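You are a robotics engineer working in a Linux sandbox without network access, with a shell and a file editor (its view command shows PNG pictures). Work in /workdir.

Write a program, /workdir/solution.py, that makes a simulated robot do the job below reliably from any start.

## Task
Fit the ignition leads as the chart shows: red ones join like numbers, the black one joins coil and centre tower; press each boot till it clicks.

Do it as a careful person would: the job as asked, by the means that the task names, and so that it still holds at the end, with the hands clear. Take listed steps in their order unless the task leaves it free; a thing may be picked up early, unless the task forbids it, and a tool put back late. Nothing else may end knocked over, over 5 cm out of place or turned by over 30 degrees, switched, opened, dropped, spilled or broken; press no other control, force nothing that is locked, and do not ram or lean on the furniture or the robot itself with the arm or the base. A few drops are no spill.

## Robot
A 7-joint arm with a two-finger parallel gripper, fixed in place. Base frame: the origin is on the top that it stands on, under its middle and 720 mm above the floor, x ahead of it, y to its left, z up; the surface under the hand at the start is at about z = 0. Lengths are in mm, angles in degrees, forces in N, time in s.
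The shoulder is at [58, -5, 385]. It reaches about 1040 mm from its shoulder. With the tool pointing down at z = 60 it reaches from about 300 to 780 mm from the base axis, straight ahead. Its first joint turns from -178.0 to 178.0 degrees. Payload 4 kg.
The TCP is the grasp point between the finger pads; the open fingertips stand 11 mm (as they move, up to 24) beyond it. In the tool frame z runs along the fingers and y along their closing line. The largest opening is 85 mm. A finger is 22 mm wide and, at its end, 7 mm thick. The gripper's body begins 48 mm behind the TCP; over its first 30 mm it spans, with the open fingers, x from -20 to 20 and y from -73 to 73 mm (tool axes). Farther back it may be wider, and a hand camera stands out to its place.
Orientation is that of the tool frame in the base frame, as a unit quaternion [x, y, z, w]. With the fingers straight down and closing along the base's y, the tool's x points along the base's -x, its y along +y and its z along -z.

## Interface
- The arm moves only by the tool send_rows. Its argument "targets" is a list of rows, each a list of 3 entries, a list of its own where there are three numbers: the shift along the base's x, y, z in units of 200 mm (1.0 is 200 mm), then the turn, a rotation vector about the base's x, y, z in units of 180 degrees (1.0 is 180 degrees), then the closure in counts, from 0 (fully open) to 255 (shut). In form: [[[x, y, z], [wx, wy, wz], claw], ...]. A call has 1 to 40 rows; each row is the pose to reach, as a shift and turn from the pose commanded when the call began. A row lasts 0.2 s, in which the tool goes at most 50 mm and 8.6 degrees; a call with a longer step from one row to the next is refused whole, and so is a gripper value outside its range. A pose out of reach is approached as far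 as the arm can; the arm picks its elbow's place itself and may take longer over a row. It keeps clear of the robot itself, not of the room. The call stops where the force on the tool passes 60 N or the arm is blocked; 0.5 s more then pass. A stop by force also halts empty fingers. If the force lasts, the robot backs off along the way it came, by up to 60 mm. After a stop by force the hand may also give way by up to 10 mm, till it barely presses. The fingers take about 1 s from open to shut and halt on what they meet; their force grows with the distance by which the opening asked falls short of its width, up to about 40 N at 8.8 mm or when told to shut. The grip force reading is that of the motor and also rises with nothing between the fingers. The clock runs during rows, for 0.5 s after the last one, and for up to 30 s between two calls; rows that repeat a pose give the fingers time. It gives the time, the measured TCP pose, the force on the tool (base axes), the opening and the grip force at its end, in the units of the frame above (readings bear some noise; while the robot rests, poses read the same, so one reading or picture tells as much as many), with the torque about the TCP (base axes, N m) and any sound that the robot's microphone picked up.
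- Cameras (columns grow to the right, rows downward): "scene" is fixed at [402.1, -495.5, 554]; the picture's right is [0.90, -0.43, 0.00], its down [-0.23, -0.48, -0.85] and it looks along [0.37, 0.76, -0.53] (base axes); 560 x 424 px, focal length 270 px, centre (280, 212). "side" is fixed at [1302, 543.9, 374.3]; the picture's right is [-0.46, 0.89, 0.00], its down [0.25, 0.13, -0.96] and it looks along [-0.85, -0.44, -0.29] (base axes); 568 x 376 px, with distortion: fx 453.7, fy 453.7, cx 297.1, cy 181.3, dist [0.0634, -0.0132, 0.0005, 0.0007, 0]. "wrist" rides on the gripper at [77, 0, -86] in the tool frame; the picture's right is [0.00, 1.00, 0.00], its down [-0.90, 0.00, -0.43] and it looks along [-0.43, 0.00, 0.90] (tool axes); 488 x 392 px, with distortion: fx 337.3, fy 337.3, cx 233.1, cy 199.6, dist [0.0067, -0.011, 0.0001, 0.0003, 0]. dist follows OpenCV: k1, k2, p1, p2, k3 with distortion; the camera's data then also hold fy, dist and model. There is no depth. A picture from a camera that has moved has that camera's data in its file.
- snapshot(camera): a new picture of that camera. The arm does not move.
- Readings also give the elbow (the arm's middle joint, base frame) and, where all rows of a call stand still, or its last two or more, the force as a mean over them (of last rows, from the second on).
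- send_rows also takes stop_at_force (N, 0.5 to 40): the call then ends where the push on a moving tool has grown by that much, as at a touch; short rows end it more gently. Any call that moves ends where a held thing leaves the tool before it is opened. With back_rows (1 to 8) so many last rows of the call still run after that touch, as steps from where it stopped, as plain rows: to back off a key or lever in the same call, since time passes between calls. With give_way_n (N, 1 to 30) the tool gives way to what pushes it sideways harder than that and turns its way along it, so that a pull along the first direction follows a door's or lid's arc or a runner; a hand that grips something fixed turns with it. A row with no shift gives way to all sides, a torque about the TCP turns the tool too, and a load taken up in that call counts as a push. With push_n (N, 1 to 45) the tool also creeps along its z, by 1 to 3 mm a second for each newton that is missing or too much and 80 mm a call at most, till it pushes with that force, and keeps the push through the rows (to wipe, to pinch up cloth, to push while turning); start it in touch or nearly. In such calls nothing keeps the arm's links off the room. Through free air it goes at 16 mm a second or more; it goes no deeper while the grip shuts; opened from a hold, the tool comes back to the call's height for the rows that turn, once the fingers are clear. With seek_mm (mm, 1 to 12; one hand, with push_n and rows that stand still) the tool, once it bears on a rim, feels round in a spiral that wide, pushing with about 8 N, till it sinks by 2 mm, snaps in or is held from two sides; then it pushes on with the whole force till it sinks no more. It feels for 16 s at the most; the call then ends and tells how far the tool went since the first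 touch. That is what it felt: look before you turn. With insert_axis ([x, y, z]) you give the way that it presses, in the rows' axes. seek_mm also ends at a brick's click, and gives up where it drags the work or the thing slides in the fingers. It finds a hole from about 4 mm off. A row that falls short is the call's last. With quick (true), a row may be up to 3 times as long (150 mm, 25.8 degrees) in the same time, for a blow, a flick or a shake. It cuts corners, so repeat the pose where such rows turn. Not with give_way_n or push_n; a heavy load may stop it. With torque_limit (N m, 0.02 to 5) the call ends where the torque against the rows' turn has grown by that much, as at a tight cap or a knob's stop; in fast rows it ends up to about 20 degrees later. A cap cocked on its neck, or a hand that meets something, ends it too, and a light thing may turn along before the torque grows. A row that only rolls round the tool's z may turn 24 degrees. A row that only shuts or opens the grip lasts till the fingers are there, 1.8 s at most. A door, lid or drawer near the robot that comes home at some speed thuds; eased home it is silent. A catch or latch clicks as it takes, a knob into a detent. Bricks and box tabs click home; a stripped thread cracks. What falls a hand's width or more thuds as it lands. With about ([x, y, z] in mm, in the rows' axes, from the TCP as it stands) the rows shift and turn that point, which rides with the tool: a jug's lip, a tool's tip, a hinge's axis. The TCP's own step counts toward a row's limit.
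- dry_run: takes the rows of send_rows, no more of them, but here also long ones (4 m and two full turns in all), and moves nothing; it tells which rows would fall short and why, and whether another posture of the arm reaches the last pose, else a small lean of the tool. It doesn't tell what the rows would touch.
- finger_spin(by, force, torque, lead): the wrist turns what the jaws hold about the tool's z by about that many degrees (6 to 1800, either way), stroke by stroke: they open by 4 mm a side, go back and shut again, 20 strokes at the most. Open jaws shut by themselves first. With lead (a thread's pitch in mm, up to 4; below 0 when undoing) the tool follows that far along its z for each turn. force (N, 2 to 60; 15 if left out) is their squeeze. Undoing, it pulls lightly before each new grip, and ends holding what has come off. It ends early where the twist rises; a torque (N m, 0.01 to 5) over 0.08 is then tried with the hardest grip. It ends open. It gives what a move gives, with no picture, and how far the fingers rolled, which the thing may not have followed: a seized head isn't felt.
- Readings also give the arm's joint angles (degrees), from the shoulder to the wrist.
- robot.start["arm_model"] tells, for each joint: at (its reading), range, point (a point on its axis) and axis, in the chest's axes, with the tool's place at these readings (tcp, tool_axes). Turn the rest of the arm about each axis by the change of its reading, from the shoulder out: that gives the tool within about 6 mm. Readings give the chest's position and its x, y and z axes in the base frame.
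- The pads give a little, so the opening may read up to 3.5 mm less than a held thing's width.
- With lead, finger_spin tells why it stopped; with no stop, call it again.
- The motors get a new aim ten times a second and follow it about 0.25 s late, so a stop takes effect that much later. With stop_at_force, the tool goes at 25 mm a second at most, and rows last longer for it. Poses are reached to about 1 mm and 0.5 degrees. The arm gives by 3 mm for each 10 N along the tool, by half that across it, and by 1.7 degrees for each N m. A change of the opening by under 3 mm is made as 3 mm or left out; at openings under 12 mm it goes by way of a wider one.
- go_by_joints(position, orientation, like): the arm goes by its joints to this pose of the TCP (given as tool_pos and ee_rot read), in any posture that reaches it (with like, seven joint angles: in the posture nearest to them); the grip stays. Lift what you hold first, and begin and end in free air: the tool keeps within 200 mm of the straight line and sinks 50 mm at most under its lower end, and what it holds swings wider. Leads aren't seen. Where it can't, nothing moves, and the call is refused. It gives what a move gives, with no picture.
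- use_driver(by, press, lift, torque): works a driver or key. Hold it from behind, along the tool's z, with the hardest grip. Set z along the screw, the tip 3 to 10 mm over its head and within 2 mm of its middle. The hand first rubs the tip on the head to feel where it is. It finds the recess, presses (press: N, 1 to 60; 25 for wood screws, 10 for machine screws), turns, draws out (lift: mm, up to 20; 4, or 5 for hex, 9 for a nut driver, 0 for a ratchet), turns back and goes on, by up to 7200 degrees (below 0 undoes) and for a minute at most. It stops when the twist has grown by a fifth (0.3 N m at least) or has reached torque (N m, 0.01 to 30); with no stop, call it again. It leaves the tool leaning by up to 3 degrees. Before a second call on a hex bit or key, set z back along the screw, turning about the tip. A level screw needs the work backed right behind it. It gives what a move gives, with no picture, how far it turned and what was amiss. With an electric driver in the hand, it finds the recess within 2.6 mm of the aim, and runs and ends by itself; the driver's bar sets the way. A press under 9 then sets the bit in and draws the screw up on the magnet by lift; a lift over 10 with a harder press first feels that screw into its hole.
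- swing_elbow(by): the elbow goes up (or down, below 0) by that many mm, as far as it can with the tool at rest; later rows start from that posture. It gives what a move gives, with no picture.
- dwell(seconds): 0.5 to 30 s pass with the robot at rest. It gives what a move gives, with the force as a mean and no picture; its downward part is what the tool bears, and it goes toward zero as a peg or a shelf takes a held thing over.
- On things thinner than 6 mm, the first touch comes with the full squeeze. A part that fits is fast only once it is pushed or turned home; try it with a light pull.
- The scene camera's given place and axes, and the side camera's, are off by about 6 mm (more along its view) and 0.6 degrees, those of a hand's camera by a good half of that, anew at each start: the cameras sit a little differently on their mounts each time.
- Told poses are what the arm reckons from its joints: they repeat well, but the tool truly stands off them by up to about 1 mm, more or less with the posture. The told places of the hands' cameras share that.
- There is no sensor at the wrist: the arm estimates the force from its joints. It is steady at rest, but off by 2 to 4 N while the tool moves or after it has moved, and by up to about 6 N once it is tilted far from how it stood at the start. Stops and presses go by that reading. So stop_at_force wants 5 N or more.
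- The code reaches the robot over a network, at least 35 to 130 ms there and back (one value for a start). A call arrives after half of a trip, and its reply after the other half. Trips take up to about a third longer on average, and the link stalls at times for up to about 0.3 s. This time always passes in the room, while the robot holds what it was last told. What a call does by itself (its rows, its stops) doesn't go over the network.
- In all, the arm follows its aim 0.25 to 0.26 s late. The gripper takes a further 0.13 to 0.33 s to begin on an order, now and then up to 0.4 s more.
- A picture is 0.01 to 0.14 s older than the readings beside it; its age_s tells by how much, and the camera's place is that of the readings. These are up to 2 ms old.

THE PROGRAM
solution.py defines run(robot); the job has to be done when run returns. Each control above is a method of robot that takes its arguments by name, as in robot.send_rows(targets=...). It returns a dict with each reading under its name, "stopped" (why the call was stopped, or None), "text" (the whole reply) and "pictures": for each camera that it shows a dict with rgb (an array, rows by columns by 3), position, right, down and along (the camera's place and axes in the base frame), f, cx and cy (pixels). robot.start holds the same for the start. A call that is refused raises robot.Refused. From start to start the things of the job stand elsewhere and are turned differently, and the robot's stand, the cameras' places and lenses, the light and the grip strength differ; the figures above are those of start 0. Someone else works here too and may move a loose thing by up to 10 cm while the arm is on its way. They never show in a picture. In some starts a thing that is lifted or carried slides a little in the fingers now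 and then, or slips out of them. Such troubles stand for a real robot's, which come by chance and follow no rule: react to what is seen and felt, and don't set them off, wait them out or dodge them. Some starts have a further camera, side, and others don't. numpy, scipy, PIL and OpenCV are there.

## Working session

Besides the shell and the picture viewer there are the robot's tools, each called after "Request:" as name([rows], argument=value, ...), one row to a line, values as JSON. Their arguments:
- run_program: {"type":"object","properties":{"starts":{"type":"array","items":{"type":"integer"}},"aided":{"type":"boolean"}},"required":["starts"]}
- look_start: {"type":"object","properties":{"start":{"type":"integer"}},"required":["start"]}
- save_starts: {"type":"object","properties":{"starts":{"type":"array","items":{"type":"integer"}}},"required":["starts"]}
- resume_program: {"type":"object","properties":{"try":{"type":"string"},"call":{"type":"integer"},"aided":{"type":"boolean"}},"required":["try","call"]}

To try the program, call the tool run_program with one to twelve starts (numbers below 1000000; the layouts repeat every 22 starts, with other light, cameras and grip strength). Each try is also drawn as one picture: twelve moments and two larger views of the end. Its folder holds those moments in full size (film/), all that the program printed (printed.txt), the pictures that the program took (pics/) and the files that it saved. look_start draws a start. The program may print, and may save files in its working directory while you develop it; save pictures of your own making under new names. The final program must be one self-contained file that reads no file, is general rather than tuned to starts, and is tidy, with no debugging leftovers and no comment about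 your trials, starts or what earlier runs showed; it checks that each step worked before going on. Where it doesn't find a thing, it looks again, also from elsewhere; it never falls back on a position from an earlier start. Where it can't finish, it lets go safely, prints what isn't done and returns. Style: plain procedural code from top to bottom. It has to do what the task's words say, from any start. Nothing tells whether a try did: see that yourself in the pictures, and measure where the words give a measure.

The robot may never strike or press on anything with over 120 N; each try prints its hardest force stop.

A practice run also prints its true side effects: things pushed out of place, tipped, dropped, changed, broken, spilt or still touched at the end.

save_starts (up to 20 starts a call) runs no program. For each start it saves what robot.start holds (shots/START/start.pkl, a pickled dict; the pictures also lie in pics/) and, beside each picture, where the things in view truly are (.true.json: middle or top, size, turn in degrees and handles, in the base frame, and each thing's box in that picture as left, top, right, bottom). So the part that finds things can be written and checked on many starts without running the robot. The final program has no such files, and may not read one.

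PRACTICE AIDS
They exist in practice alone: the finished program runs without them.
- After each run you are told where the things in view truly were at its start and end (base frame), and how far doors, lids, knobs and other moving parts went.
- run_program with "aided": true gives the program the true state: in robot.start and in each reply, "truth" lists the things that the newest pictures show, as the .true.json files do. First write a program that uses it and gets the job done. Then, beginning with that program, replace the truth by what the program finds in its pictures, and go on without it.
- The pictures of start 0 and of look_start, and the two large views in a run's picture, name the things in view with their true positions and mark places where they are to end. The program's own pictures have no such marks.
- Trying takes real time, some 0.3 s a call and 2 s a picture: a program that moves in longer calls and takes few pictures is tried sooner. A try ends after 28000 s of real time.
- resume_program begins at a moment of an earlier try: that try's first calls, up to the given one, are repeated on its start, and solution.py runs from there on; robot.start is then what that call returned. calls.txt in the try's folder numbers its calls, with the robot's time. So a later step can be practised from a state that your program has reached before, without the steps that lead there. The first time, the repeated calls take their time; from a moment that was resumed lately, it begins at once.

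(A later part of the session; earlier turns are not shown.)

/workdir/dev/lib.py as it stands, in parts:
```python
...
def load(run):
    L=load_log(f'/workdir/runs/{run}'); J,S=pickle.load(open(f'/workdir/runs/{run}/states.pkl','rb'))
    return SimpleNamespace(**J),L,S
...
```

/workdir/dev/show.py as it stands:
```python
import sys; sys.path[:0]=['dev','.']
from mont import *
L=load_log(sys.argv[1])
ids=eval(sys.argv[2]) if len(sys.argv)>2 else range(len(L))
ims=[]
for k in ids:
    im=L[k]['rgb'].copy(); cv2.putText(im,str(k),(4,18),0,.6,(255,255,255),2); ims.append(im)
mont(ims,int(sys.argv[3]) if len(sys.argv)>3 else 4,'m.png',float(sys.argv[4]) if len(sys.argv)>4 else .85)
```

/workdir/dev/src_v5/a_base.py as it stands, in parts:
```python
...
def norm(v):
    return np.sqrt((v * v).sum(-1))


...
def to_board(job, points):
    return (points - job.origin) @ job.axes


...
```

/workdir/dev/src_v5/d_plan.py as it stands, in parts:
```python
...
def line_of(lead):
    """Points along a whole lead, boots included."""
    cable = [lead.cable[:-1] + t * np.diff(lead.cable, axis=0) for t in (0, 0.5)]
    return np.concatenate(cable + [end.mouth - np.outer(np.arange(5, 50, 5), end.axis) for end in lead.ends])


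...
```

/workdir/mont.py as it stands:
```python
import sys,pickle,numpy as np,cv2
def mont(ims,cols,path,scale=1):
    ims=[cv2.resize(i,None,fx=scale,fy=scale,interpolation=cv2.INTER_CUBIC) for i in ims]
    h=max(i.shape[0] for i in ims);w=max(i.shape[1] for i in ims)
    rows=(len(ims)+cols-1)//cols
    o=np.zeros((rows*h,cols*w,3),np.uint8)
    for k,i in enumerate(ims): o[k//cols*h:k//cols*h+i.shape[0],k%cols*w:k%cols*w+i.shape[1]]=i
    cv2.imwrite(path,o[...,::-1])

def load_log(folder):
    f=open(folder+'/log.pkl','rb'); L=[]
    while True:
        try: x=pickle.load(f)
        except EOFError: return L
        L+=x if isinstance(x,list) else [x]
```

View /workdir/m.png

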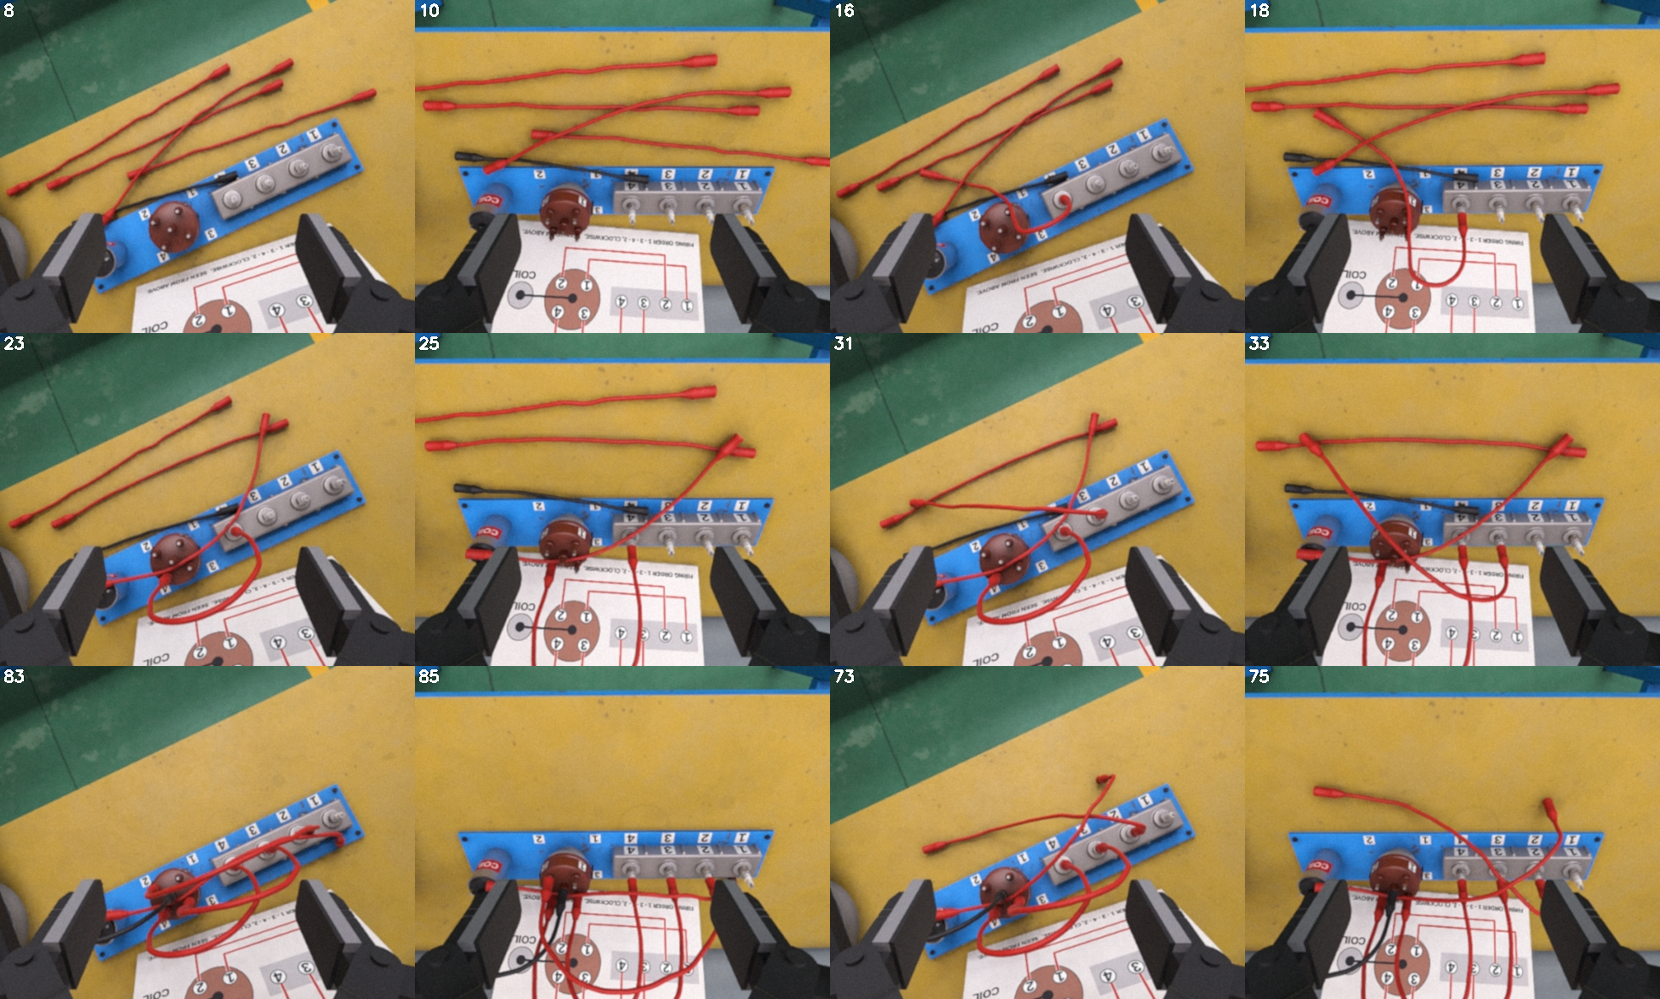

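```bash
cd /workdir; awk '$0 ~ /11[89][0-9]\.|12[01][0-9]\./' runs/021_start153/calls.txt | cut -c1-260 | tail -30; grep -n "^ *1[12][0-9][0-9]\." runs/021_start153/dev.txt | cut -c1-330 | sed -n 1,22p
```

```text
757 1180.6 s send_rows
758 1184.0 s send_rows
759 1185.8 s send_rows
760 1188.1 s send_rows
761 1189.5 s send_rows
762 1189.5 s snapshot
763 1191.2 s send_rows
764 1192.3 s send_rows
765 1193.5 s send_rows
766 1194.6 s send_rows
767 1195.8 s send_rows
768 1196.9 s send_rows
769 1198.1 s send_rows
770 1199.2 s send_rows
771 1200.4 s send_rows
772 1201.3 s send_rows
773 1202.7 s send_rows
774 1205.6 s send_rows
775 1207.0 s send_rows
776 1208.8 s send_rows
777 1212.6 s send_rows
778 1215.0 s send_rows
779 1215.0 s snapshot
780 1216.7 s send_rows
781 1216.8 s snapshot
782 1219.0 s send_rows
783 1219.1 s snapshot
232:1108.7   cable grip w 6.0 [pic 169]
233:1135.9 move_lead [pic 169, cpu 0.1] 
234:1148.1 is_bare [pic 173, cpu 0.0] plug 2 None
235:1148.1 is_bare [pic 173, cpu 0.0] coil None
236:1148.1 is_bare [pic 173, cpu 0.0] plug 1 None
237:1148.1 is_bare [pic 173, cpu 0.0] tower 3 True
238:1148.1 read_scene [pic 173, cpu 1.9] scene 26 high 2609
241:1148.1 plan_fit [pic 173, cpu 0.3] tower 3 mouth [ 67. -43.  11.] slant 45 roll -6 depth 6.5 open 30 head 40 trail -172 e00 long 0 grasp 6.8 cost 33.8
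242:1160.9 read_scene [pic 176, cpu 2.6] scene 27 high 2934
245:1160.9 plan_fit [pic 176, cpu 0.3] tower 3 mouth [ 67. -43.  11.] slant 45 roll -4 depth 6.5 open 30 head 40 trail -172 e00 long 0 grasp 4.0 cost 33.3
246:1176.0 look_closely [pic 179, cpu 0.4] True score 0.72 moved [ 1.7 -2.2  0.5] open 30 err [0.9 0.7 1.7] tilt 9 true 10
247:1180.6 take [pic 179, cpu 0.0] True w 17.7 miss [ 0.3 -0.  -0.4] held [ 9.   0.  34.2] 44.7
248:1189.5   above [pic 180]  w 17.7 true-model centre [1.4 0.6 1.7] tilt 1
249:1200.4 press [pic 180, cpu 0.0] home 2.6:1,0,0 6.0:0,0,1 8.1:0,-2,4 11.5:0,-4,4 12.9:0,-3,9 14.2:0,-5,14 18.1:0,-3,12*
250:1207.0   ! None ['heard: pop'] [  1.5  12.4 -15.5] [-31.3  63.7 -77.2 135.2 -68.5 -21.3 -40.1] [-105.1  -54.1  224.4]
251:1208.8   ! stopped in row 1: the force on the tool passed its limit at 171 N (the readings are from after the stop); the commanded pose is now the measured one ['heard: pop, thud, thud'] [ 3.4  1.3 -1.2] [-35.1  38.4 -66.7 131.2 -90.    1.  -21.6] [ -85.2 -113.6  288. ]
252:1212.6   ! None ['heard: thud, thud'] [ 2.3  0.  -1.4] [ 26.   25.3  -5.9  76.4   4.1  82.9 -77.9] [ -85.9 -178.9  394. ]
253:1221.3 is_bare [pic 184, cpu 0.0] plug 3 True
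254:1221.3 is_bare [pic 184, cpu 0.0] tower 4 None
255:1221.3 is_bare [pic 184, cpu 0.0] coil None
256:1221.3 is_bare [pic 184, cpu 0.0] plug 4 None
257:1221.3 read_scene [pic 184, cpu 2.4] scene 28 high 3754
```

```bash
cd /workdir; grep -A7 "read_scene" runs/021_start166/dev.txt | grep -v " press \| above \| take \|look_closely\|^--" | cut -c1-170 | sed -n 1,75p; python dev/show.py runs/021_start166 "[8,10,16,18,24,26,49,51,52,53,54,55]" 4 0.85
```

```text
  34.4 read_scene [pic 10, cpu 4.9] scene 0 high 394
        red -4  0.96 [-331. -180.    8.] z0.00 |  0.94 [ 222. -190.    8.] z0.00
        red 2  0.97 [-244. -263.    8.] z0.00 |  0.92 [ 305. -215.    9.] z-0.13
        red 3  0.97 [-371. -213.    8.] z0.00 |  0.87 [151. -64.  15.] z-0.04
        red 8  0.97 [-496.  -76.    8.] z0.00 |  0.85 [  54. -137.    8.] z0.00
        black 35  0.97 [203. -91.   8.] z0.00 |  0.68 [-157.  -40.   14.] z-0.03
  34.4 plan_fit [pic 10, cpu 0.9] plug 4 mouth [-496.  -76.    8.] slant 35 roll 0 depth 6.5 open 30 head 80 trail -37 e00 long 0 grasp 17.0 cost 26.0
 100.0 read_scene [pic 18, cpu 4.6] scene 1 high 858
        red -292 plug 4 0.80 [-124.    0.   75.] z-1.00 |  0.70 [ 111. -181.    8.] z0.00
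        red 36  0.93 [-371. -215.    8.] z0.00 |  0.74 [152. -64.  14.] z-0.21
        red 118  0.93 [-331. -180.    8.] z0.00 |  0.52 [104. -87.  23.] z0.14
        red 119  0.89 [-244. -263.    8.] z0.00 |  0.69 [ 288. -213.   28.] z-0.59
        black 43  0.97 [203. -91.   8.] z0.00 |  0.66 [-157.  -40.   15.] z-0.06
 100.0 plan_fit [pic 18, cpu 0.3] tower 4 mouth [ 111. -181.    8.] slant 35 roll -24 depth 4.5 open 30 head 50 trail -171 e00 long 0 grasp 154.0 cost 178.3
 114.3 read_scene [pic 21, cpu 6.3] scene 2 high 757
        red -299 plug 4 0.80 [-124.    0.   75.] z-1.00 |  0.76 [ 111. -182.    8.] z0.00
        red 26  0.93 [-371. -215.    8.] z0.00 |  0.81 [152. -64.  15.] z-0.10
        red 37  0.93 [-331. -180.    8.] z0.00 |  0.76 [ 223. -190.    8.] z0.00
        red 70  0.92 [-244. -263.    8.] z0.00 |  0.65 [ 307. -215.    8.] z0.00
        black 39  0.97 [203. -91.   8.] z0.00 |  0.68 [-157.  -41.   16.] z0.02
 114.3 plan_fit [pic 21, cpu 0.2] tower 4 mouth [ 111. -182.    8.] slant 25 roll -0 depth 6.5 open 30 head 50 trail -171 e00 long 0 grasp 13.4 cost 66.5
 114.3 plan_move [pic 21, cpu 0.9] cost 12.7 red grip [ 40.  29. 139.] z [-0.2 -0.3 -0.9] end [ 43.   2. 146.] tail [ 104. -136.    9.]
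 161.3 read_scene [pic 26, cpu 5.8] scene 3 high 582
        red -306 plug 4 0.80 [-124.    0.   75.] z-1.00 |  0.68 [ 137. -184.    8.] z-0.40
        red -0  0.96 [-244. -263.    8.] z0.00 |  0.93 [ 306. -214.    9.] z-0.10
        red 35  0.97 [-330. -180.    8.] z0.00 |  0.63 [ 222. -210.    8.] z0.00
        red 118  0.98 [-368. -231.    8.] z0.00 |  0.64 [ 133. -206.   -1.] z-0.36
        black 30  0.96 [203. -90.   8.] z0.00 |  0.68 [-156.  -41.   16.] z0.01
 161.3 plan_fit [pic 26, cpu 0.2] tower 4 mouth [ 137. -184.    8.] slant 35 roll -33 depth 6.5 open 30 head 40 trail -171 e00 long 0 grasp 5.8 cost 24.5
 222.1 read_scene [pic 34, cpu 4.7] scene 4 high 680
        red -3  0.97 [-244. -263.    8.] z0.00 |  0.94 [ 306. -214.    9.] z-0.06
        red 42  0.98 [-368. -231.    8.] z0.00 |  0.58 [ 181. -193.    8.] z0.00
        red 51  0.97 [-330. -180.    8.] z0.00 |  0.53 [ 221. -216.   16.] z0.12
        black 30  0.96 [203. -90.   8.] z0.00 |  0.68 [-156.  -41.   16.] z0.01
 222.1 plan_fit [pic 34, cpu 0.8] plug 3 mouth [-330. -180.    8.] slant 45 roll 0 depth 6.5 open 30 head 80 trail -27 e00 long 0 grasp 0.0 cost 6.4
 285.0 read_scene [pic 42, cpu 4.3] scene 5 high 855
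        red -335 plug 3 0.80 [-196.    0.   75.] z-1.00 |  0.81 [ 155. -171.    9.] z-0.04
        red 1  0.96 [-244. -263.    8.] z0.00 |  0.93 [ 306. -214.    9.] z-0.09
        red 17  0.97 [-372. -221.    8.] z0.00 |  0.81 [ 171. -126.   19.] z-0.00
        black 27  0.97 [204. -90.   8.] z0.00 |  0.71 [-157.  -40.   16.] z-0.01
 285.0 plan_fit [pic 42, cpu 0.3] tower 3 mouth [ 155. -171.    9.] slant 35 roll -12 depth 4.5 open 23 head 60 trail -172 e00 long 0 grasp 29.6 cost 37.8
 352.5 read_scene [pic 51, cpu 3.4] scene 6 high 1221
        red -5  0.97 [-244. -263.    8.] z0.00 |  0.95 [ 306. -214.    9.] z-0.05
        red 42  0.97 [-334. -277.    8.] z0.00 |  0.75 [96. 50. 76.] z-0.23
        black 27  0.97 [203. -90.   8.] z0.00 |  0.71 [-156.  -41.   16.] z0.00
 352.5 plan_fit [pic 51, cpu 2.0] centre tower mouth [203. -90.   8.] slant 25 roll -12 depth 4.5 open 30 head 70 trail -165 e11 long 0 grasp 29.2 cost 105.8
 366.0 read_scene [pic 54, cpu 7.6] scene 7 high 29607
        red 2  0.97 [-244. -263.    8.] z0.00 |  0.92 [ 307. -214.    8.] z0.00
        red 39  0.97 [-334. -277.    8.] z0.00 |  0.79 [95. 50. 78.] z-0.18
        black 256  0.50 [313.  19.  69.] z-0.05 |  0.43 [ 332. -117.   77.] z0.95
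 366.0 plan_fit [pic 54, cpu 4.3] centre tower mouth [313.  19.  69.] slant 25 roll -36 depth 4.5 open 30 head 110 trail -145 e10 long 0 grasp 1770.0 cost 2111.3
 366.0 plan_move [pic 54, cpu 6.8] cost 2297.6 black grip [370.  31.  57.] z [0.7 0.7 0.2] end [ -94. -188.   63.] tail [ 320. -110.   30.]
 393.3 read_scene [pic 58, cpu 4.0] scene 8 high 1367
        red 5  0.97 [-244. -263.    8.] z0.00 |  0.87 [ 305. -214.   11.] z-0.02
        red 39  0.98 [-334. -277.    8.] z0.00 |  0.75 [96. 50. 76.] z-0.23
        black 32  0.97 [203. -90.   8.] z0.00 |  0.67 [-156.  -41.   15.] z0.00
 393.3 plan_fit [pic 58, cpu 2.3] centre tower mouth [203. -90.   8.] slant 25 roll -12 depth 4.5 open 30 head 70 trail -165 e11 long 0 grasp 39.6 cost 140.4
 407.9 read_scene [pic 61, cpu 7.7] scene 9 high 24132
        red 2  0.97 [-244. -263.    8.] z0.00 |  0.90 [ 307. -214.    8.] z0.00
        red 41  0.98 [-334. -277.    8.] z0.00 |  0.78 [95. 50. 78.] z-0.17
        black 237  0.59 [318.  21.  95.] z-0.26 |  0.48 [ 329. -119.   84.] z0.97
 407.9 plan_fit [pic 61, cpu 7.9] centre tower mouth [318.  21.  95.] slant 45 roll 46 depth 6.5 open 30 head 90 trail -145 e01 long 0 grasp 54.1 cost 131.0
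 407.9 plan_move [pic 61, cpu 5.7] cost 1160.0 black grip [314.  -3. 114.] z [-0.1 -0.5 -0.9] end [-181. -201.  103.] tail [ 319. -109.   36.]
 438.0 read_scene [pic 65, cpu 4.2] scene 10 high 1252
        red 5  0.96 [-244. -263.    8.] z0.00 |  0.88 [ 305. -214.   11.] z0.01
        red 43  0.98 [-334. -277.    8.] z0.00 |  0.74 [96. 50. 75.] z-0.27
        black 27  0.96 [203. -90.   8.] z0.00 |  0.71 [-156.  -41.   16.] z0.02
 438.0 plan_fit [pic 65, cpu 2.5] centre tower mouth [203. -90.   8.] slant 25 roll -12 depth 4.5 open 30 head 70 trail -165 e11 long 0 grasp 39.1 cost 141.6
 452.9 read_scene [pic 68, cpu 7.7] scene 11 high 23471
        red 0  0.96 [-244. -263.    8.] z0.00 |  0.92 [ 307. -214.    8.] z0.00
        red 41  0.98 [-334. -277.    8.] z0.00 |  0.78 [95. 50. 78.] z-0.17
        black 204  0.60 [317.  19.  97.] z0.99 |  0.42 [ 323. -122.   94.] z-0.61
 452.9 plan_fit [pic 68, cpu 3.9] centre tower mouth [ 323. -122.   94.] slant 45 roll 49 depth 4.5 open 30 head 120 trail -145 e01 long 0 grasp 692.0 cost 1030.2
 452.9 plan_move [pic 68, cpu 5.8] cost 3866.1 black grip [323. -58.  48.] z [ 0.2 -0.  -1. ] end [-127. -187.   24.] tail [ 301. -155.  130.]
 478.8 read_scene [pic 72, cpu 3.5] scene 12 high 1333
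```

View /workdir/m.png

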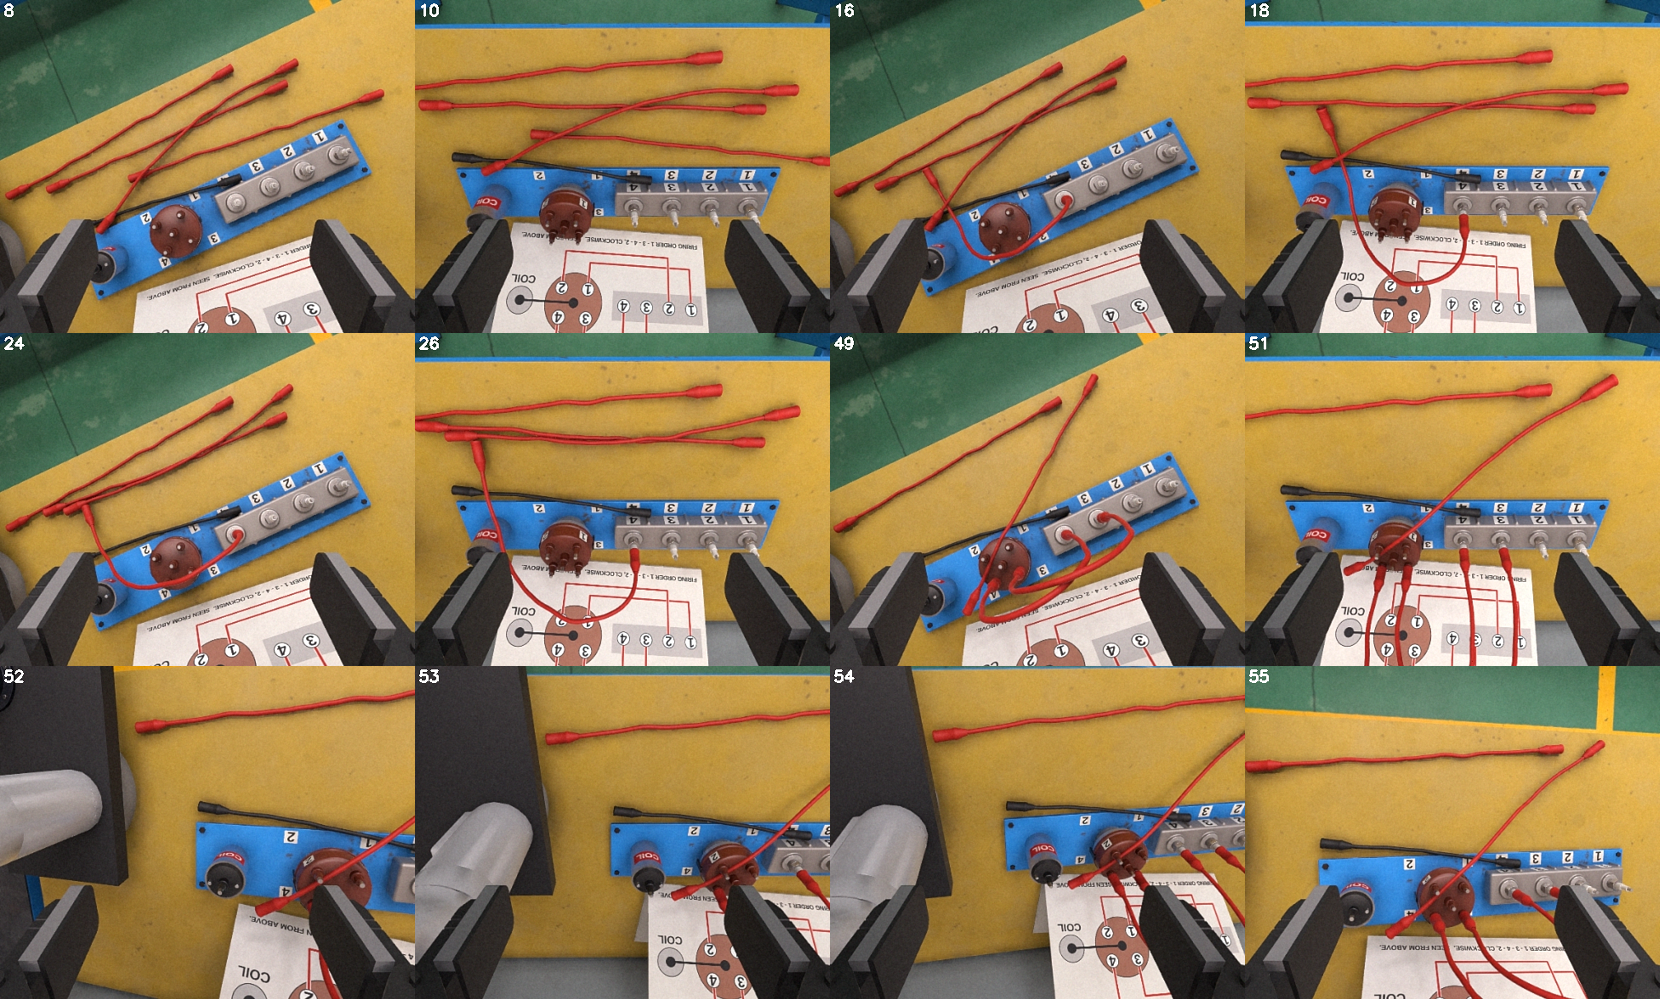

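```bash
cd /workdir; ls runs | sed 's/_start.*//' | uniq -c | tr '\n' ' '; cat > dev/t31.py <<'EOF'
from lib import *
import os
def cross(upper, lower):
    lines = line_of(upper), line_of(lower)
    gaps = norm(lines[0][:, None, :2] - lines[1][:, :2])
    if upper is lower or gaps.min() > 6: return None
    crossing = lines[0][gaps.min(1).argmin(), :2]
    heights = [np.average(line[:, 2], weights=(1e-3 + (gap > 12)) * np.exp(-(norm(line[:, :2] - crossing) / 70) ** 2))
               for line, gap in zip(lines, (gaps.min(1), gaps.min(0)))]
    return crossing, heights[0]-heights[1], (gaps.min(1)<12).sum()*5
rows=[]
for d in sorted(glob.glob('/workdir/runs/0[12]*')):
    run=os.path.basename(d)
    if int(run[:3])<17 or not os.path.exists(d+'/states.pkl'): continue
    J,S=pickle.load(open(d+'/states.pkl','rb')); job=SimpleNamespace(**J)
    S=[s for s in S if s['kind']=='scene']
    if not S: continue
    lay=int(run.split('start')[1])%22
    s=S[0]; out=[]
    L=sorted(s['leads'],key=lambda l:to_board(job,l.cable[len(l.cable)//2])[1])
    for i,a in enumerate(L):
        for b in L[i+1:]:
            c=cross(a,b)
            if c: out.append("%s%s(%d,%d) %.1f/%d"%(a.colour[0],b.colour[0],*to_board(job,np.r_[c[0],0])[:2],c[1],c[2]))
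    dr=[]
    for k,s in enumerate(S):
        for l in s['leads']:
            if not l.ends[0].on:
                p=to_board(job,l.cable); n=((p[:,2]>42)&(np.abs(p[:,1])<62)).sum()
                if n>2: dr.append("%d%s%d"%(k,l.colour[0],n))
    rows.append((lay,run,out,dr))
for r in sorted(rows): print(r[0],r[1][:3],r[1].split('start')[1],' '.join(r[2]),'| DRAPED' if r[3] else '',' '.join(r[3][:8]))
EOF
cd dev; python t31.py
```

```text
      1 003       1 004       1 005       1 006       1 009       6 010       2 011       2 012      12 013      12 014       1 015      12 016      11 017       1 018      12 019       4 020      12 021 0 017 0   
1 019 67   
1 020 89   
1 021 155   
2 019 24 rr(-383,-111) 6.4/45 rr(77,-137) 0.6/395  
3 017 3 rr(-247,-248) -11.4/45 rr(-136,-197) -6.6/75 rb(-38,-98) -2.0/250  
4 019 26 rr(-165,-182) 5.9/45  
4 021 158 rr(-165,-182) 4.6/50  
5 017 5 rr(-62,-218) 6.7/65 rr(-99,-193) 5.7/55 rr(-163,-155) 8.5/35  
7 019 29 rr(179,-244) -4.0/55 rr(-28,-204) -4.2/80  
7 021 161 rr(183,-243) -4.3/60 rr(-39,-204) -4.5/80  
8 017 8   
8 021 140 rr(-233,-164) 0.5/320  
9 017 9   
12 019 34 rr(-122,-183) -5.1/80 rr(24,-132) 11.5/50 rb(115,-80) 12.0/55 | DRAPED 8b15
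12 019 56 rr(-113,-184) -6.7/70 rr(19,-134) 11.7/50 rb(115,-80) 11.6/55 | DRAPED 3r27 4r28 5r27 6r27 7r28
12 020 78 rr(-101,-182) -7.8/80 rr(20,-133) 11.5/50 rb(119,-78) 10.7/60  
12 021 144 rr(-121,-184) -5.0/80 rr(24,-132) 11.0/55 rb(119,-78) 11.8/55 | DRAPED 3r34 4r33 5r33 6r34 7r33 8r34 9r35 10r33
12 021 166 rr(-112,-183) -5.4/75 rr(19,-134) 10.6/50 rb(119,-79) 10.9/60 | DRAPED 6r14 7r13 7b5 8r14 9r13 9b10 10r14 11r13
13 017 13   
13 021 145   
14 017 14   
15 019 37 rr(-138,-236) -5.5/45 rr(-75,-186) -5.1/30 rr(-13,-137) -5.2/35 br(27,-114) -5.3/50  
16 017 16   
17 017 17 rr(-100,-211) -0.5/175 rr(38,-193) 4.1/245 rr(-114,-210) -6.4/175 rr(223,-171) -3.9/195  
17 021 149 rr(-40,-205) 6.8/170  
18 017 18 rr(13,-130) 8.5/95 rb(157,-93) 9.4/55  
18 019 40 rr(17,-129) 9.8/100 rb(157,-94) 9.2/55  
18 019 62 rr(4,-129) 7.8/100 rb(157,-94) 11.1/45  
18 020 84 rr(28,-129) 11.2/95 rb(156,-94) 11.1/45  
18 021 150 rr(16,-130) 10.1/105 rb(123,-103) 11.8/60  
20 018 20 rr(-96,-225) -4.4/90  
20 019 42 rr(130,-205) 12.8/70 rr(15,-275) -17.0/30 rr(-96,-225) -10.1/70  
20 019 64 rr(133,-203) 11.8/80 rr(16,-276) -17.8/30 rr(-112,-224) -7.4/70  
20 021 152 rr(141,-200) 11.3/75 rr(14,-276) -18.0/30 rr(-102,-225) -9.4/70  
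21 017 21 rr(61,-175) -4.9/70 rr(-193,-111) 7.4/165  
21 019 43 rr(56,-173) -5.7/65 rr(-108,-118) 4.0/160 | DRAPED 9b14 15r46 16r47 17r48 18r47 19r47 20r47 21r47
21 020 65 rr(40,-172) -5.3/70 rr(-138,-117) 5.4/195  
21 021 153 rr(41,-172) -5.0/65 rr(-244,-105) 5.0/205 | DRAPED 5r33 6r41 7r40 8r38 9r37 10r37 11r38
21 021 175 rr(46,-172) -5.8/65 rr(-243,-104) 5.5/205  
```

```bash
cd /workdir/dev; cat > t32.py <<'EOF'
from lib import *
import os,re
exec(open('t31.py').read().split('rows=[]')[0].split('import os')[1])
for run in sys.argv[1:]:
    d='/workdir/runs/'+run
    J,S=pickle.load(open(d+'/states.pkl','rb')); job=SimpleNamespace(**J)
    S=[s for s in S if s['kind']=='scene']
    txt=open(d+'/dev.txt').read()
    print('==',run)
    for k,s in enumerate(S[:9]):
        m=re.search(r'scene %d high.*?plan_fit \[pic \d+, cpu [\d.]+\] ([^\n]*)'%k,txt,re.S)
        print(k,'pic',s['pic']-1,m and m.group(1))
        for i,a in enumerate(s['leads']):
            out=[]
            for j,b in enumerate(s['leads']):
                c=cross(a,b)
                if c: out.append("%d(%d,%d) %.1f/%d"%(j,*to_board(job,np.r_[c[0],0])[:2],c[1],c[2]))
            print('     ',i,a.colour,'%.0f'%a.cost,[e.on or tuple(int(x) for x in to_board(job,e.mouth)) for e in a.ends],' '.join(out))
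EOF
python t32.py 021_start153 021_start166 019_start56 019_start43 | cut -c1-200 | awk '/^==/{n=0} /^[0-9]/{n++} n<=7'
```

```text
== 021_start153
0 pic 10 plug 4 mouth [-302.  -94.    8.] slant 45 roll -0 depth 6.5 open 30 head 80 trail -35 e00 long 0 grasp 0.5 cost 2.1
      0 red -15 [(114, -138, 8), (-437, -99, 8)] 3(-242,-105) -5.0/220
      1 red -11 [(265, -175, 8), (-286, -185, 8)] 3(41,-172) -5.0/65
      2 red -10 [(119, -224, 8), (-433, -252, 8)] 
      3 red 21 [(227, -245, 8), (-303, -95, 8)] 0(-244,-105) 5.0/205 1(41,-172) 5.0/65
      4 black 6 [(229, -116, 8), (-133, -99, 8)] 
1 pic 17 plug 4 mouth [-433. -252.    8.] slant 45 roll -0 depth 6.5 open 30 head 70 trail -42 e00 long 0 grasp 1.7 cost 11.5
      0 red -12 [(-436, -98, 8), (115, -138, 9)] 3(-232,-104) -5.9/210
      1 red -11 [(265, -175, 9), (-286, -185, 8)] 3(41,-172) -6.2/65
      2 red -9 [(-433, -252, 8), (119, -224, 8)] 
      3 red 22 [(226, -246, 8), (-301, -90, 8)] 0(-234,-104) 5.9/205 1(41,-172) 6.2/65
      4 black 4 [(229, -117, 8), (-133, -99, 8)] 
2 pic 25 tower 4 mouth [ 157. -253.    7.] slant 45 roll -35 depth 6.5 open 30 head 50 trail -171 e00 long 0 grasp 0.9 cost 8.0
      0 red -363 ['plug 4', (156, -254, 7)] 1(95,-171) 95.7/45 2(55,-131) 134.3/50 3(114,-194) 75.3/65 4(29,-105) 160.4/55
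      1 red -11 [(265, -175, 8), (-286, -185, 8)] 0(96,-171) -94.9/35 3(61,-174) -5.2/65
      2 red -2 [(-436, -98, 8), (115, -138, 8)] 0(56,-131) -133.5/40 3(-132,-116) -5.1/215
      3 red 22 [(227, -246, 8), (-301, -90, 8)] 0(113,-194) -75.6/45 1(62,-174) 5.1/65 2(-133,-116) 5.1/210
      4 black 8 [(229, -117, 8), (-133, -99, 8)] 0(30,-106) -158.5/45
3 pic 32 tower 4 mouth [ 183. -246.    8.] slant 45 roll -20 depth 6.5 open 26 head 50 trail -171 e00 long 0 grasp 10.8 cost 23.8
      0 red -338 ['plug 4', (183, -246, 7)] 1(117,-173) 81.1/40 2(75,-136) 113.3/55 3(145,-207) 70.7/75 4(45,-110) 141.1/55
      1 red -10 [(265, -175, 8), (-286, -185, 8)] 0(115,-172) -82.7/35 3(56,-173) -5.5/65
      2 red -5 [(-436, -98, 8), (115, -138, 8)] 0(75,-134) -113.9/35 3(-226,-104) -4.9/210
      3 red 46 [(227, -246, 8), (-301, -90, 8)] 0(145,-208) -70.3/70 1(57,-173) 5.4/65 2(-228,-104) 4.9/210
      4 black 9 [(229, -117, 8), (-133, -99, 8)] 0(45,-108) -141.8/45
4 pic 40 plug 3 mouth [-302.  -90.    8.] slant 45 roll -0 depth 6.5 open 30 head 80 trail -30 e00 long 0 grasp -0.5 cost -0.5
      0 red -16 [(-436, -98, 8), (115, -138, 8)] 2(-158,-114) -4.5/215
      1 red -12 [(265, -175, 8), (-286, -185, 8)] 2(51,-173) -5.0/65
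      2 red 20 [(227, -245, 8), (-302, -91, 8)] 0(-159,-114) 4.5/205 1(52,-172) 5.0/70
      3 black 12 [(229, -117, 8), (-133, -99, 8)] 
5 pic 48 tower 3 mouth [ 120. -206.    8.] slant 35 roll -19 depth 6.5 open 30 head 50 trail -172 e00 long 0 grasp 1.2 cost 20.4
      0 red -363 ['plug 3', (119, -206, 7)] 1(56,-174) 80.1/70 2(-187,-2) 104.1/130 3(-64,-100) 170.2/50
      1 red -11 [(-286, -185, 8), (265, -175, 8)] 0(56,-173) -81.2/45
      2 red 57 [(-173, -95, 7), (90, -124, 6)] 0(-187,-1) -103.4/60 3(76,-111) 87.3/50
      3 black 5 [(-133, -98, 8), (228, -117, 8)] 0(-63,-101) -169.4/45 2(75,-111) -87.5/40
6 pic 56 centre tower mouth [ 229. -118.    8.] slant 25 roll -12 depth 4.5 open 30 head 70 trail -165 e10 long 0 grasp 24.8 cost 40.8
      0 red -9 [(-286, -185, 8), (265, -175, 9)] 
      1 red 42 [(-231, -104, 6), (111, -112, 10)] 2(105,-98) 61.8/35
      2 black 4 [(-133, -99, 8), (228, -118, 8)] 1(105,-99) -61.3/30
== 021_start166
0 pic 10 plug 4 mouth [-496.  -76.    8.] slant 35 roll 0 depth 6.5 open 30 head 80 trail -37 e00 long 0 grasp 17.0 cost 26.0
      0 red -4 [(-331, -180, 8), (221, -190, 8)] 2(-112,-183) -5.4/75
      1 red 2 [(-243, -262, 8), (305, -214, 8)] 
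      2 red 3 [(-370, -212, 8), (151, -64, 14)] 0(-111,-184) 5.5/70 3(19,-134) 10.6/50 4(119,-79) 10.9/60
      3 red 8 [(-496, -76, 8), (54, -136, 8)] 2(19,-133) -10.6/50
      4 black 35 [(202, -90, 8), (-157, -40, 14)] 2(118,-80) -10.9/55
1 pic 18 tower 4 mouth [ 111. -181.    8.] slant 35 roll -24 depth 4.5 open 30 head 50 trail -171 e00 long 0 grasp 154.0 cost 178.3
      0 red -292 ['plug 4', (111, -181, 8)] 1(98,-90) 9.2/35 2(98,-90) 9.1/30 4(95,-77) 27.6/30
      1 red 36 [(-371, -214, 8), (151, -64, 13)] 0(98,-89) -10.1/30 2(121,-79) -0.0/365 4(121,-79) 14.3/55
      2 red 118 [(-331, -180, 8), (103, -87, 23)] 0(96,-92) -8.2/30 1(122,-79) 0.0/405 4(123,-79) 15.7/100
      3 red 119 [(-243, -262, 8), (287, -213, 28)] 
      4 black 43 [(202, -90, 8), (-156, -40, 15)] 0(93,-77) -27.9/25 1(123,-79) -14.4/55 2(123,-79) -15.7/50
2 pic 21 tower 4 mouth [ 111. -182.    8.] slant 25 roll -0 depth 6.5 open 30 head 50 trail -171 e00 long 0 grasp 13.4 cost 66.5
      0 red -299 ['plug 4', (111, -181, 8)] 1(98,-91) 9.9/30 4(95,-76) 26.0/30
      1 red 26 [(-371, -214, 8), (152, -64, 14)] 0(98,-91) -9.6/25 2(-114,-183) 7.3/110 4(116,-82) 11.8/50
      2 red 37 [(-331, -180, 8), (222, -189, 8)] 1(-116,-183) -7.1/110
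      3 red 70 [(-243, -262, 8), (307, -215, 8)] 
      4 black 39 [(202, -90, 8), (-156, -40, 15)] 0(94,-79) -24.7/25 1(119,-82) -11.9/55
3 pic 26 tower 4 mouth [ 137. -184.    8.] slant 35 roll -33 depth 6.5 open 30 head 40 trail -171 e00 long 0 grasp 5.8 cost 24.5
      0 red -306 ['plug 4', (136, -186, 7)] 3(136,-181) 31.4/35 4(119,-78) 64.3/30
      1 red -0 [(-244, -262, 8), (305, -214, 8)] 
      2 red 35 [(-330, -180, 8), (222, -210, 8)] 3(113,-193) -3.5/350
      3 red 118 [(-368, -231, 8), (133, -205, -1)] 0(135,-182) -31.4/35 2(114,-193) 3.5/360
      4 black 30 [(203, -89, 8), (-156, -40, 15)] 0(119,-80) -62.9/30
4 pic 34 plug 3 mouth [-330. -180.    8.] slant 45 roll 0 depth 6.5 open 30 head 80 trail -27 e00 long 0 grasp 0.0 cost 6.4
      0 red -3 [(-243, -262, 8), (306, -214, 8)] 
      1 red 42 [(-368, -231, 8), (181, -192, 8)] 2(142,-201) -5.2/345
      2 red 51 [(-331, -181, 8), (220, -215, 16)] 1(142,-201) 5.2/345
      3 black 30 [(203, -89, 8), (-156, -40, 16)] 
5 pic 42 tower 3 mouth [ 155. -171.    9.] slant 35 roll -12 depth 4.5 open 23 head 60 trail -172 e00 long 0 grasp 29.6 cost 37.8
      0 red -335 ['plug 3', (155, -171, 9)] 2(120,-143) 5.5/25 3(35,-70) 71.5/75
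      1 red 1 [(-244, -262, 8), (305, -214, 9)] 
      2 red 17 [(-371, -221, 8), (171, -126, 18)] 0(118,-141) -6.3/30
      3 black 27 [(203, -89, 8), (-156, -40, 15)] 0(35,-70) -71.5/55
6 pic 51 centre tower mouth [203. -90.   8.] slant 25 roll -12 depth 4.5 open 30 head 70 trail -165 e11 long 0 grasp 29.2 cost 105.8
      0 red -5 [(-243, -262, 8), (305, -214, 9)] 
      1 red 42 [(-333, -277, 8), (95, 50, 76)] 2(-37,-58) 59.2/35
      2 black 27 [(203, -89, 8), (-156, -40, 15)] 1(-39,-59) -58.7/40
== 019_start56
0 pic 10 plug 4 mouth [-497.  -76.    8.] slant 35 roll 0 depth 6.5 open 30 head 80 trail -37 e0 long 0 grasp 17.0 cost 25.5
      0 red -7 [(222, -189, 8), (-331, -180, 8)] 2(-113,-184) -6.7/70
      1 red -6 [(-244, -262, 8), (307, -214, 8)] 
      2 red 8 [(-372, -212, 8), (151, -63, 13)] 0(-115,-184) 6.3/70 3(19,-134) 11.7/50 4(115,-80) 11.6/55
      3 red 10 [(-495, -75, 8), (54, -136, 8)] 2(20,-132) -11.7/50
      4 black 73 [(203, -90, 8), (-155, -37, 13)] 2(115,-79) -11.6/50
1 pic 18 tower 4 mouth [ 113. -189.   -4.] slant 35 roll -0 depth 4.5 open 30 head 50 trail -171 e0 long 0 grasp 42.8 cost 69.6
      0 red -295 ['plug 4', (113, -189, -3)] 1(112,-184) 5.7/15 3(97,-94) 8.8/30 4(94,-75) 30.1/25
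      1 red -6 [(222, -189, 8), (-331, -180, 8)] 0(111,-186) -5.6/25 3(-107,-182) -9.3/110
      2 red -1 [(308, -214, 8), (-243, -262, 8)] 
      3 red 17 [(-371, -215, 8), (152, -63, 13)] 0(95,-93) -9.5/25 1(-109,-182) 9.2/110 4(121,-79) 14.1/45
      4 black 86 [(203, -90, 8), (-155, -37, 14)] 0(94,-75) -29.7/25 3(123,-79) -14.0/50
2 pic 21 tower 4 mouth [ 110. -182.    8.] slant 25 roll -0 depth 6.5 open 30 head 50 trail -171 e0 long 0 grasp 11.8 cost 62.0
      0 red -297 ['plug 4', (108, -191, 8)] 1(108,-186) 7.5/15 3(97,-87) 13.6/25 4(95,-77) 31.5/30
      1 red -1 [(223, -189, 8), (-331, -180, 8)] 0(106,-186) -7.6/25 3(-107,-183) -9.1/110
      2 red 1 [(308, -214, 8), (-244, -263, 8)] 
      3 red 16 [(-371, -215, 8), (152, -63, 13)] 0(98,-89) -12.5/25 1(-109,-182) 9.0/110 4(121,-79) 13.6/45
      4 black 88 [(203, -90, 8), (-155, -37, 14)] 0(94,-75) -32.8/25 3(124,-79) -13.4/50
3 pic 28 plug 3 mouth [-244. -263.    8.] slant 35 roll 0 depth 6.5 open 30 head 100 trail -23 e0 long 0 grasp 1.0 cost 12.5
      0 red -1 [(308, -214, 8), (-243, -263, 8)] 
      1 red 15 [(222, -189, 8), (-331, -180, 8)] 2(-277,-179) -12.2/25
      2 red 69 [(-317, -242, 8), (117, 20, 63)] 1(-278,-178) 12.1/25 3(-153,-38) 40.7/30
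      3 black 66 [(203, -90, 8), (-156, -38, 13)] 2(-151,-39) -41.5/20
4 pic 36 tower 3 mouth [ 122. -201.    7.] slant 55 roll -18 depth 6.5 open 30 head 50 trail -172 e0 long 0 grasp 1.7 cost 17.3
      0 red -346 ['plug 3', (121, -201, 6)] 1(102,-188) 70.9/45 2(-133,-27) 117.4/25 3(-104,-45) 162.9/60
      1 red 10 [(222, -189, 8), (-331, -180, 8)] 0(101,-188) -71.1/40 2(-276,-179) -12.4/25
      2 red 77 [(-317, -241, 8), (116, 21, 64)] 0(-133,-26) -117.1/30 1(-278,-177) 12.4/30 3(-149,-34) 32.8/25
      3 black 174 [(203, -90, 8), (-149, -39, 8)] 0(-104,-46) -163.0/55 2(-148,-40) -32.3/35
5 pic 44 centre tower mouth [203. -90.   8.] slant 25 roll -12 depth 4.5 open 30 head 70 trail -165 e0 long 0 grasp 29.3 cost 139.8
      0 red 11 [(222, -189, 8), (-331, -180, 8)] 1(-280,-178) -11.9/30
      1 red 79 [(-317, -241, 8), (114, 19, 73)] 0(-277,-178) 12.2/30 2(-153,-38) 41.7/30
      2 black 78 [(203, -90, 8), (-156, -37, 11)] 1(-151,-38) -42.4/20
6 pic 47 centre tower mouth [203. -90.   8.] slant 25 roll -12 depth 4.5 open 30 head 50 trail -165 e1 long 0 grasp 22.7 cost 73.2
      0 red 24 [(223, -189, 8), (-331, -180, 8)] 1(-276,-178) -13.1/25
      1 red 73 [(-317, -241, 8), (114, 20, 71)] 0(-277,-178) 13.1/30 2(-153,-37) 41.5/30
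      2 black 96 [(202, -91, 8), (-157, -37, 13)] 1(-152,-38) -41.8/20
== 019_start43
0 pic 10 plug 4 mouth [-302.  -94.    8.] slant 45 roll -0 depth 6.5 open 30 head 80 trail -34 e0 long 0 grasp -2.1 cost -1.7
      0 red -5 [(-437, -99, 8), (115, -137, 8)] 3(-107,-118) -4.0/170
      1 red -1 [(266, -175, 8), (-286, -185, 8)] 3(56,-173) -5.7/65
      2 red 13 [(119, -223, 8), (-432, -252, 8)] 
      3 red 28 [(227, -245, 8), (-298, -76, 8)] 0(-108,-118) 4.0/160 1(57,-173) 5.7/65
      4 black 89 [(-132, -99, 8), (230, -115, 8)] 
1 pic 17 plug 4 mouth [-299.  -73.    8.] slant 35 roll 12 depth 4.5 open 30 head 80 trail -34 e0 long 0 grasp 13.7 cost 14.0
      0 red -3 [(-434, -95, 8), (116, -138, 8)] 3(-130,-109) -7.3/240
      1 red -0 [(-286, -185, 8), (266, -175, 8)] 3(52,-174) -5.1/60
      2 red 12 [(-433, -252, 8), (119, -224, 8)] 
      3 red 29 [(226, -244, 8), (-301, -95, 8)] 0(-132,-109) 7.3/225 1(51,-173) 5.2/65
      4 black 141 [(-132, -98, 8), (230, -115, 1)] 
2 pic 24 plug 4 mouth [-300.  -80.    8.] slant 25 roll -0 depth 6.5 open 30 head 80 trail -34 e0 long 0 grasp 11.8 cost 12.5
      0 red -1 [(-286, -185, 8), (266, -175, 8)] 3(47,-172) -6.3/60
      1 red 1 [(-435, -91, 8), (116, -137, 8)] 3(-127,-111) -8.4/220
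      2 red 16 [(-433, -252, 8), (119, -224, 8)] 
      3 red 18 [(226, -245, 8), (-299, -79, 8)] 0(46,-172) 6.4/65 1(-127,-111) 8.4/210
      4 black 115 [(-132, -97, 8), (230, -115, 8)] 
3 pic 27 plug 4 mouth [-433. -253.    8.] slant 45 roll -0 depth 6.5 open 30 head 70 trail -42 e0 long 0 grasp 0.0 cost 4.7
      0 red 9 [(-436, -91, 8), (116, -137, 8)] 3(-99,-119) -7.3/220
      1 red 13 [(266, -175, 8), (-286, -186, 8)] 3(52,-173) -5.9/65
      2 red 21 [(119, -224, 8), (-430, -254, 8)] 
      3 red 25 [(226, -245, 8), (-300, -80, 8)] 0(-98,-119) 7.3/225 1(51,-173) 5.9/70
      4 black 100 [(-132, -100, 14), (230, -115, 8)] 
4 pic 35 tower 4 mouth [ 156. -255.    7.] slant 45 roll -35 depth 6.5 open 30 head 50 trail -171 e0 long 0 grasp 0.8 cost 7.9
      0 red -341 ['plug 4', (157, -254, 6)] 1(94,-171) 96.0/45 2(58,-131) 129.6/50 3(116,-194) 73.6/65 4(36,-107) 153.9/60
      1 red 0 [(-286, -185, 8), (266, -175, 8)] 0(95,-171) -95.5/30 3(50,-171) -7.3/60
      2 red 7 [(-436, -91, 8), (116, -137, 8)] 0(59,-131) -128.4/35 3(-113,-114) -8.6/235
      3 red 17 [(226, -245, 8), (-300, -79, 8)] 0(116,-195) -72.8/45 1(51,-171) 7.3/65 2(-113,-114) 8.6/230
      4 black 113 [(-132, -99, 8), (230, -115, 8)] 0(36,-107) -154.4/45
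5 pic 43 plug 3 mouth [-298.  -79.    8.] slant 45 roll 11 depth 6.5 open 30 head 80 trail -30 e0 long 0 grasp -1.1 cost -1.0
      0 red -1 [(-436, -91, 8), (116, -137, 8)] 2(-252,-94) -5.7/280
      1 red 4 [(-286, -185, 8), (266, -174, 8)] 2(50,-171) -6.6/65
      2 red 40 [(226, -245, 8), (-302, -101, 8)] 0(-251,-94) 5.7/260 1(51,-171) 6.6/65
      3 black 126 [(-132, -97, 8), (230, -115, 0)] 
6 pic 50 plug 3 mouth [-302.  -97.    8.] slant 35 roll -0 depth 6.5 open 30 head 80 trail -30 e0 long 0 grasp 4.0 cost 4.1
      0 red -2 [(-434, -89, 8), (116, -137, 8)] 2(-157,-112) -7.4/270
      1 red 1 [(-286, -185, 8), (266, -175, 8)] 2(51,-171) -6.0/65
      2 red 47 [(226, -245, 8), (-301, -96, 8)] 0(-158,-112) 7.4/265 1(51,-171) 6.0/65
      3 black 96 [(-132, -97, 8), (230, -115, 8)] 
```

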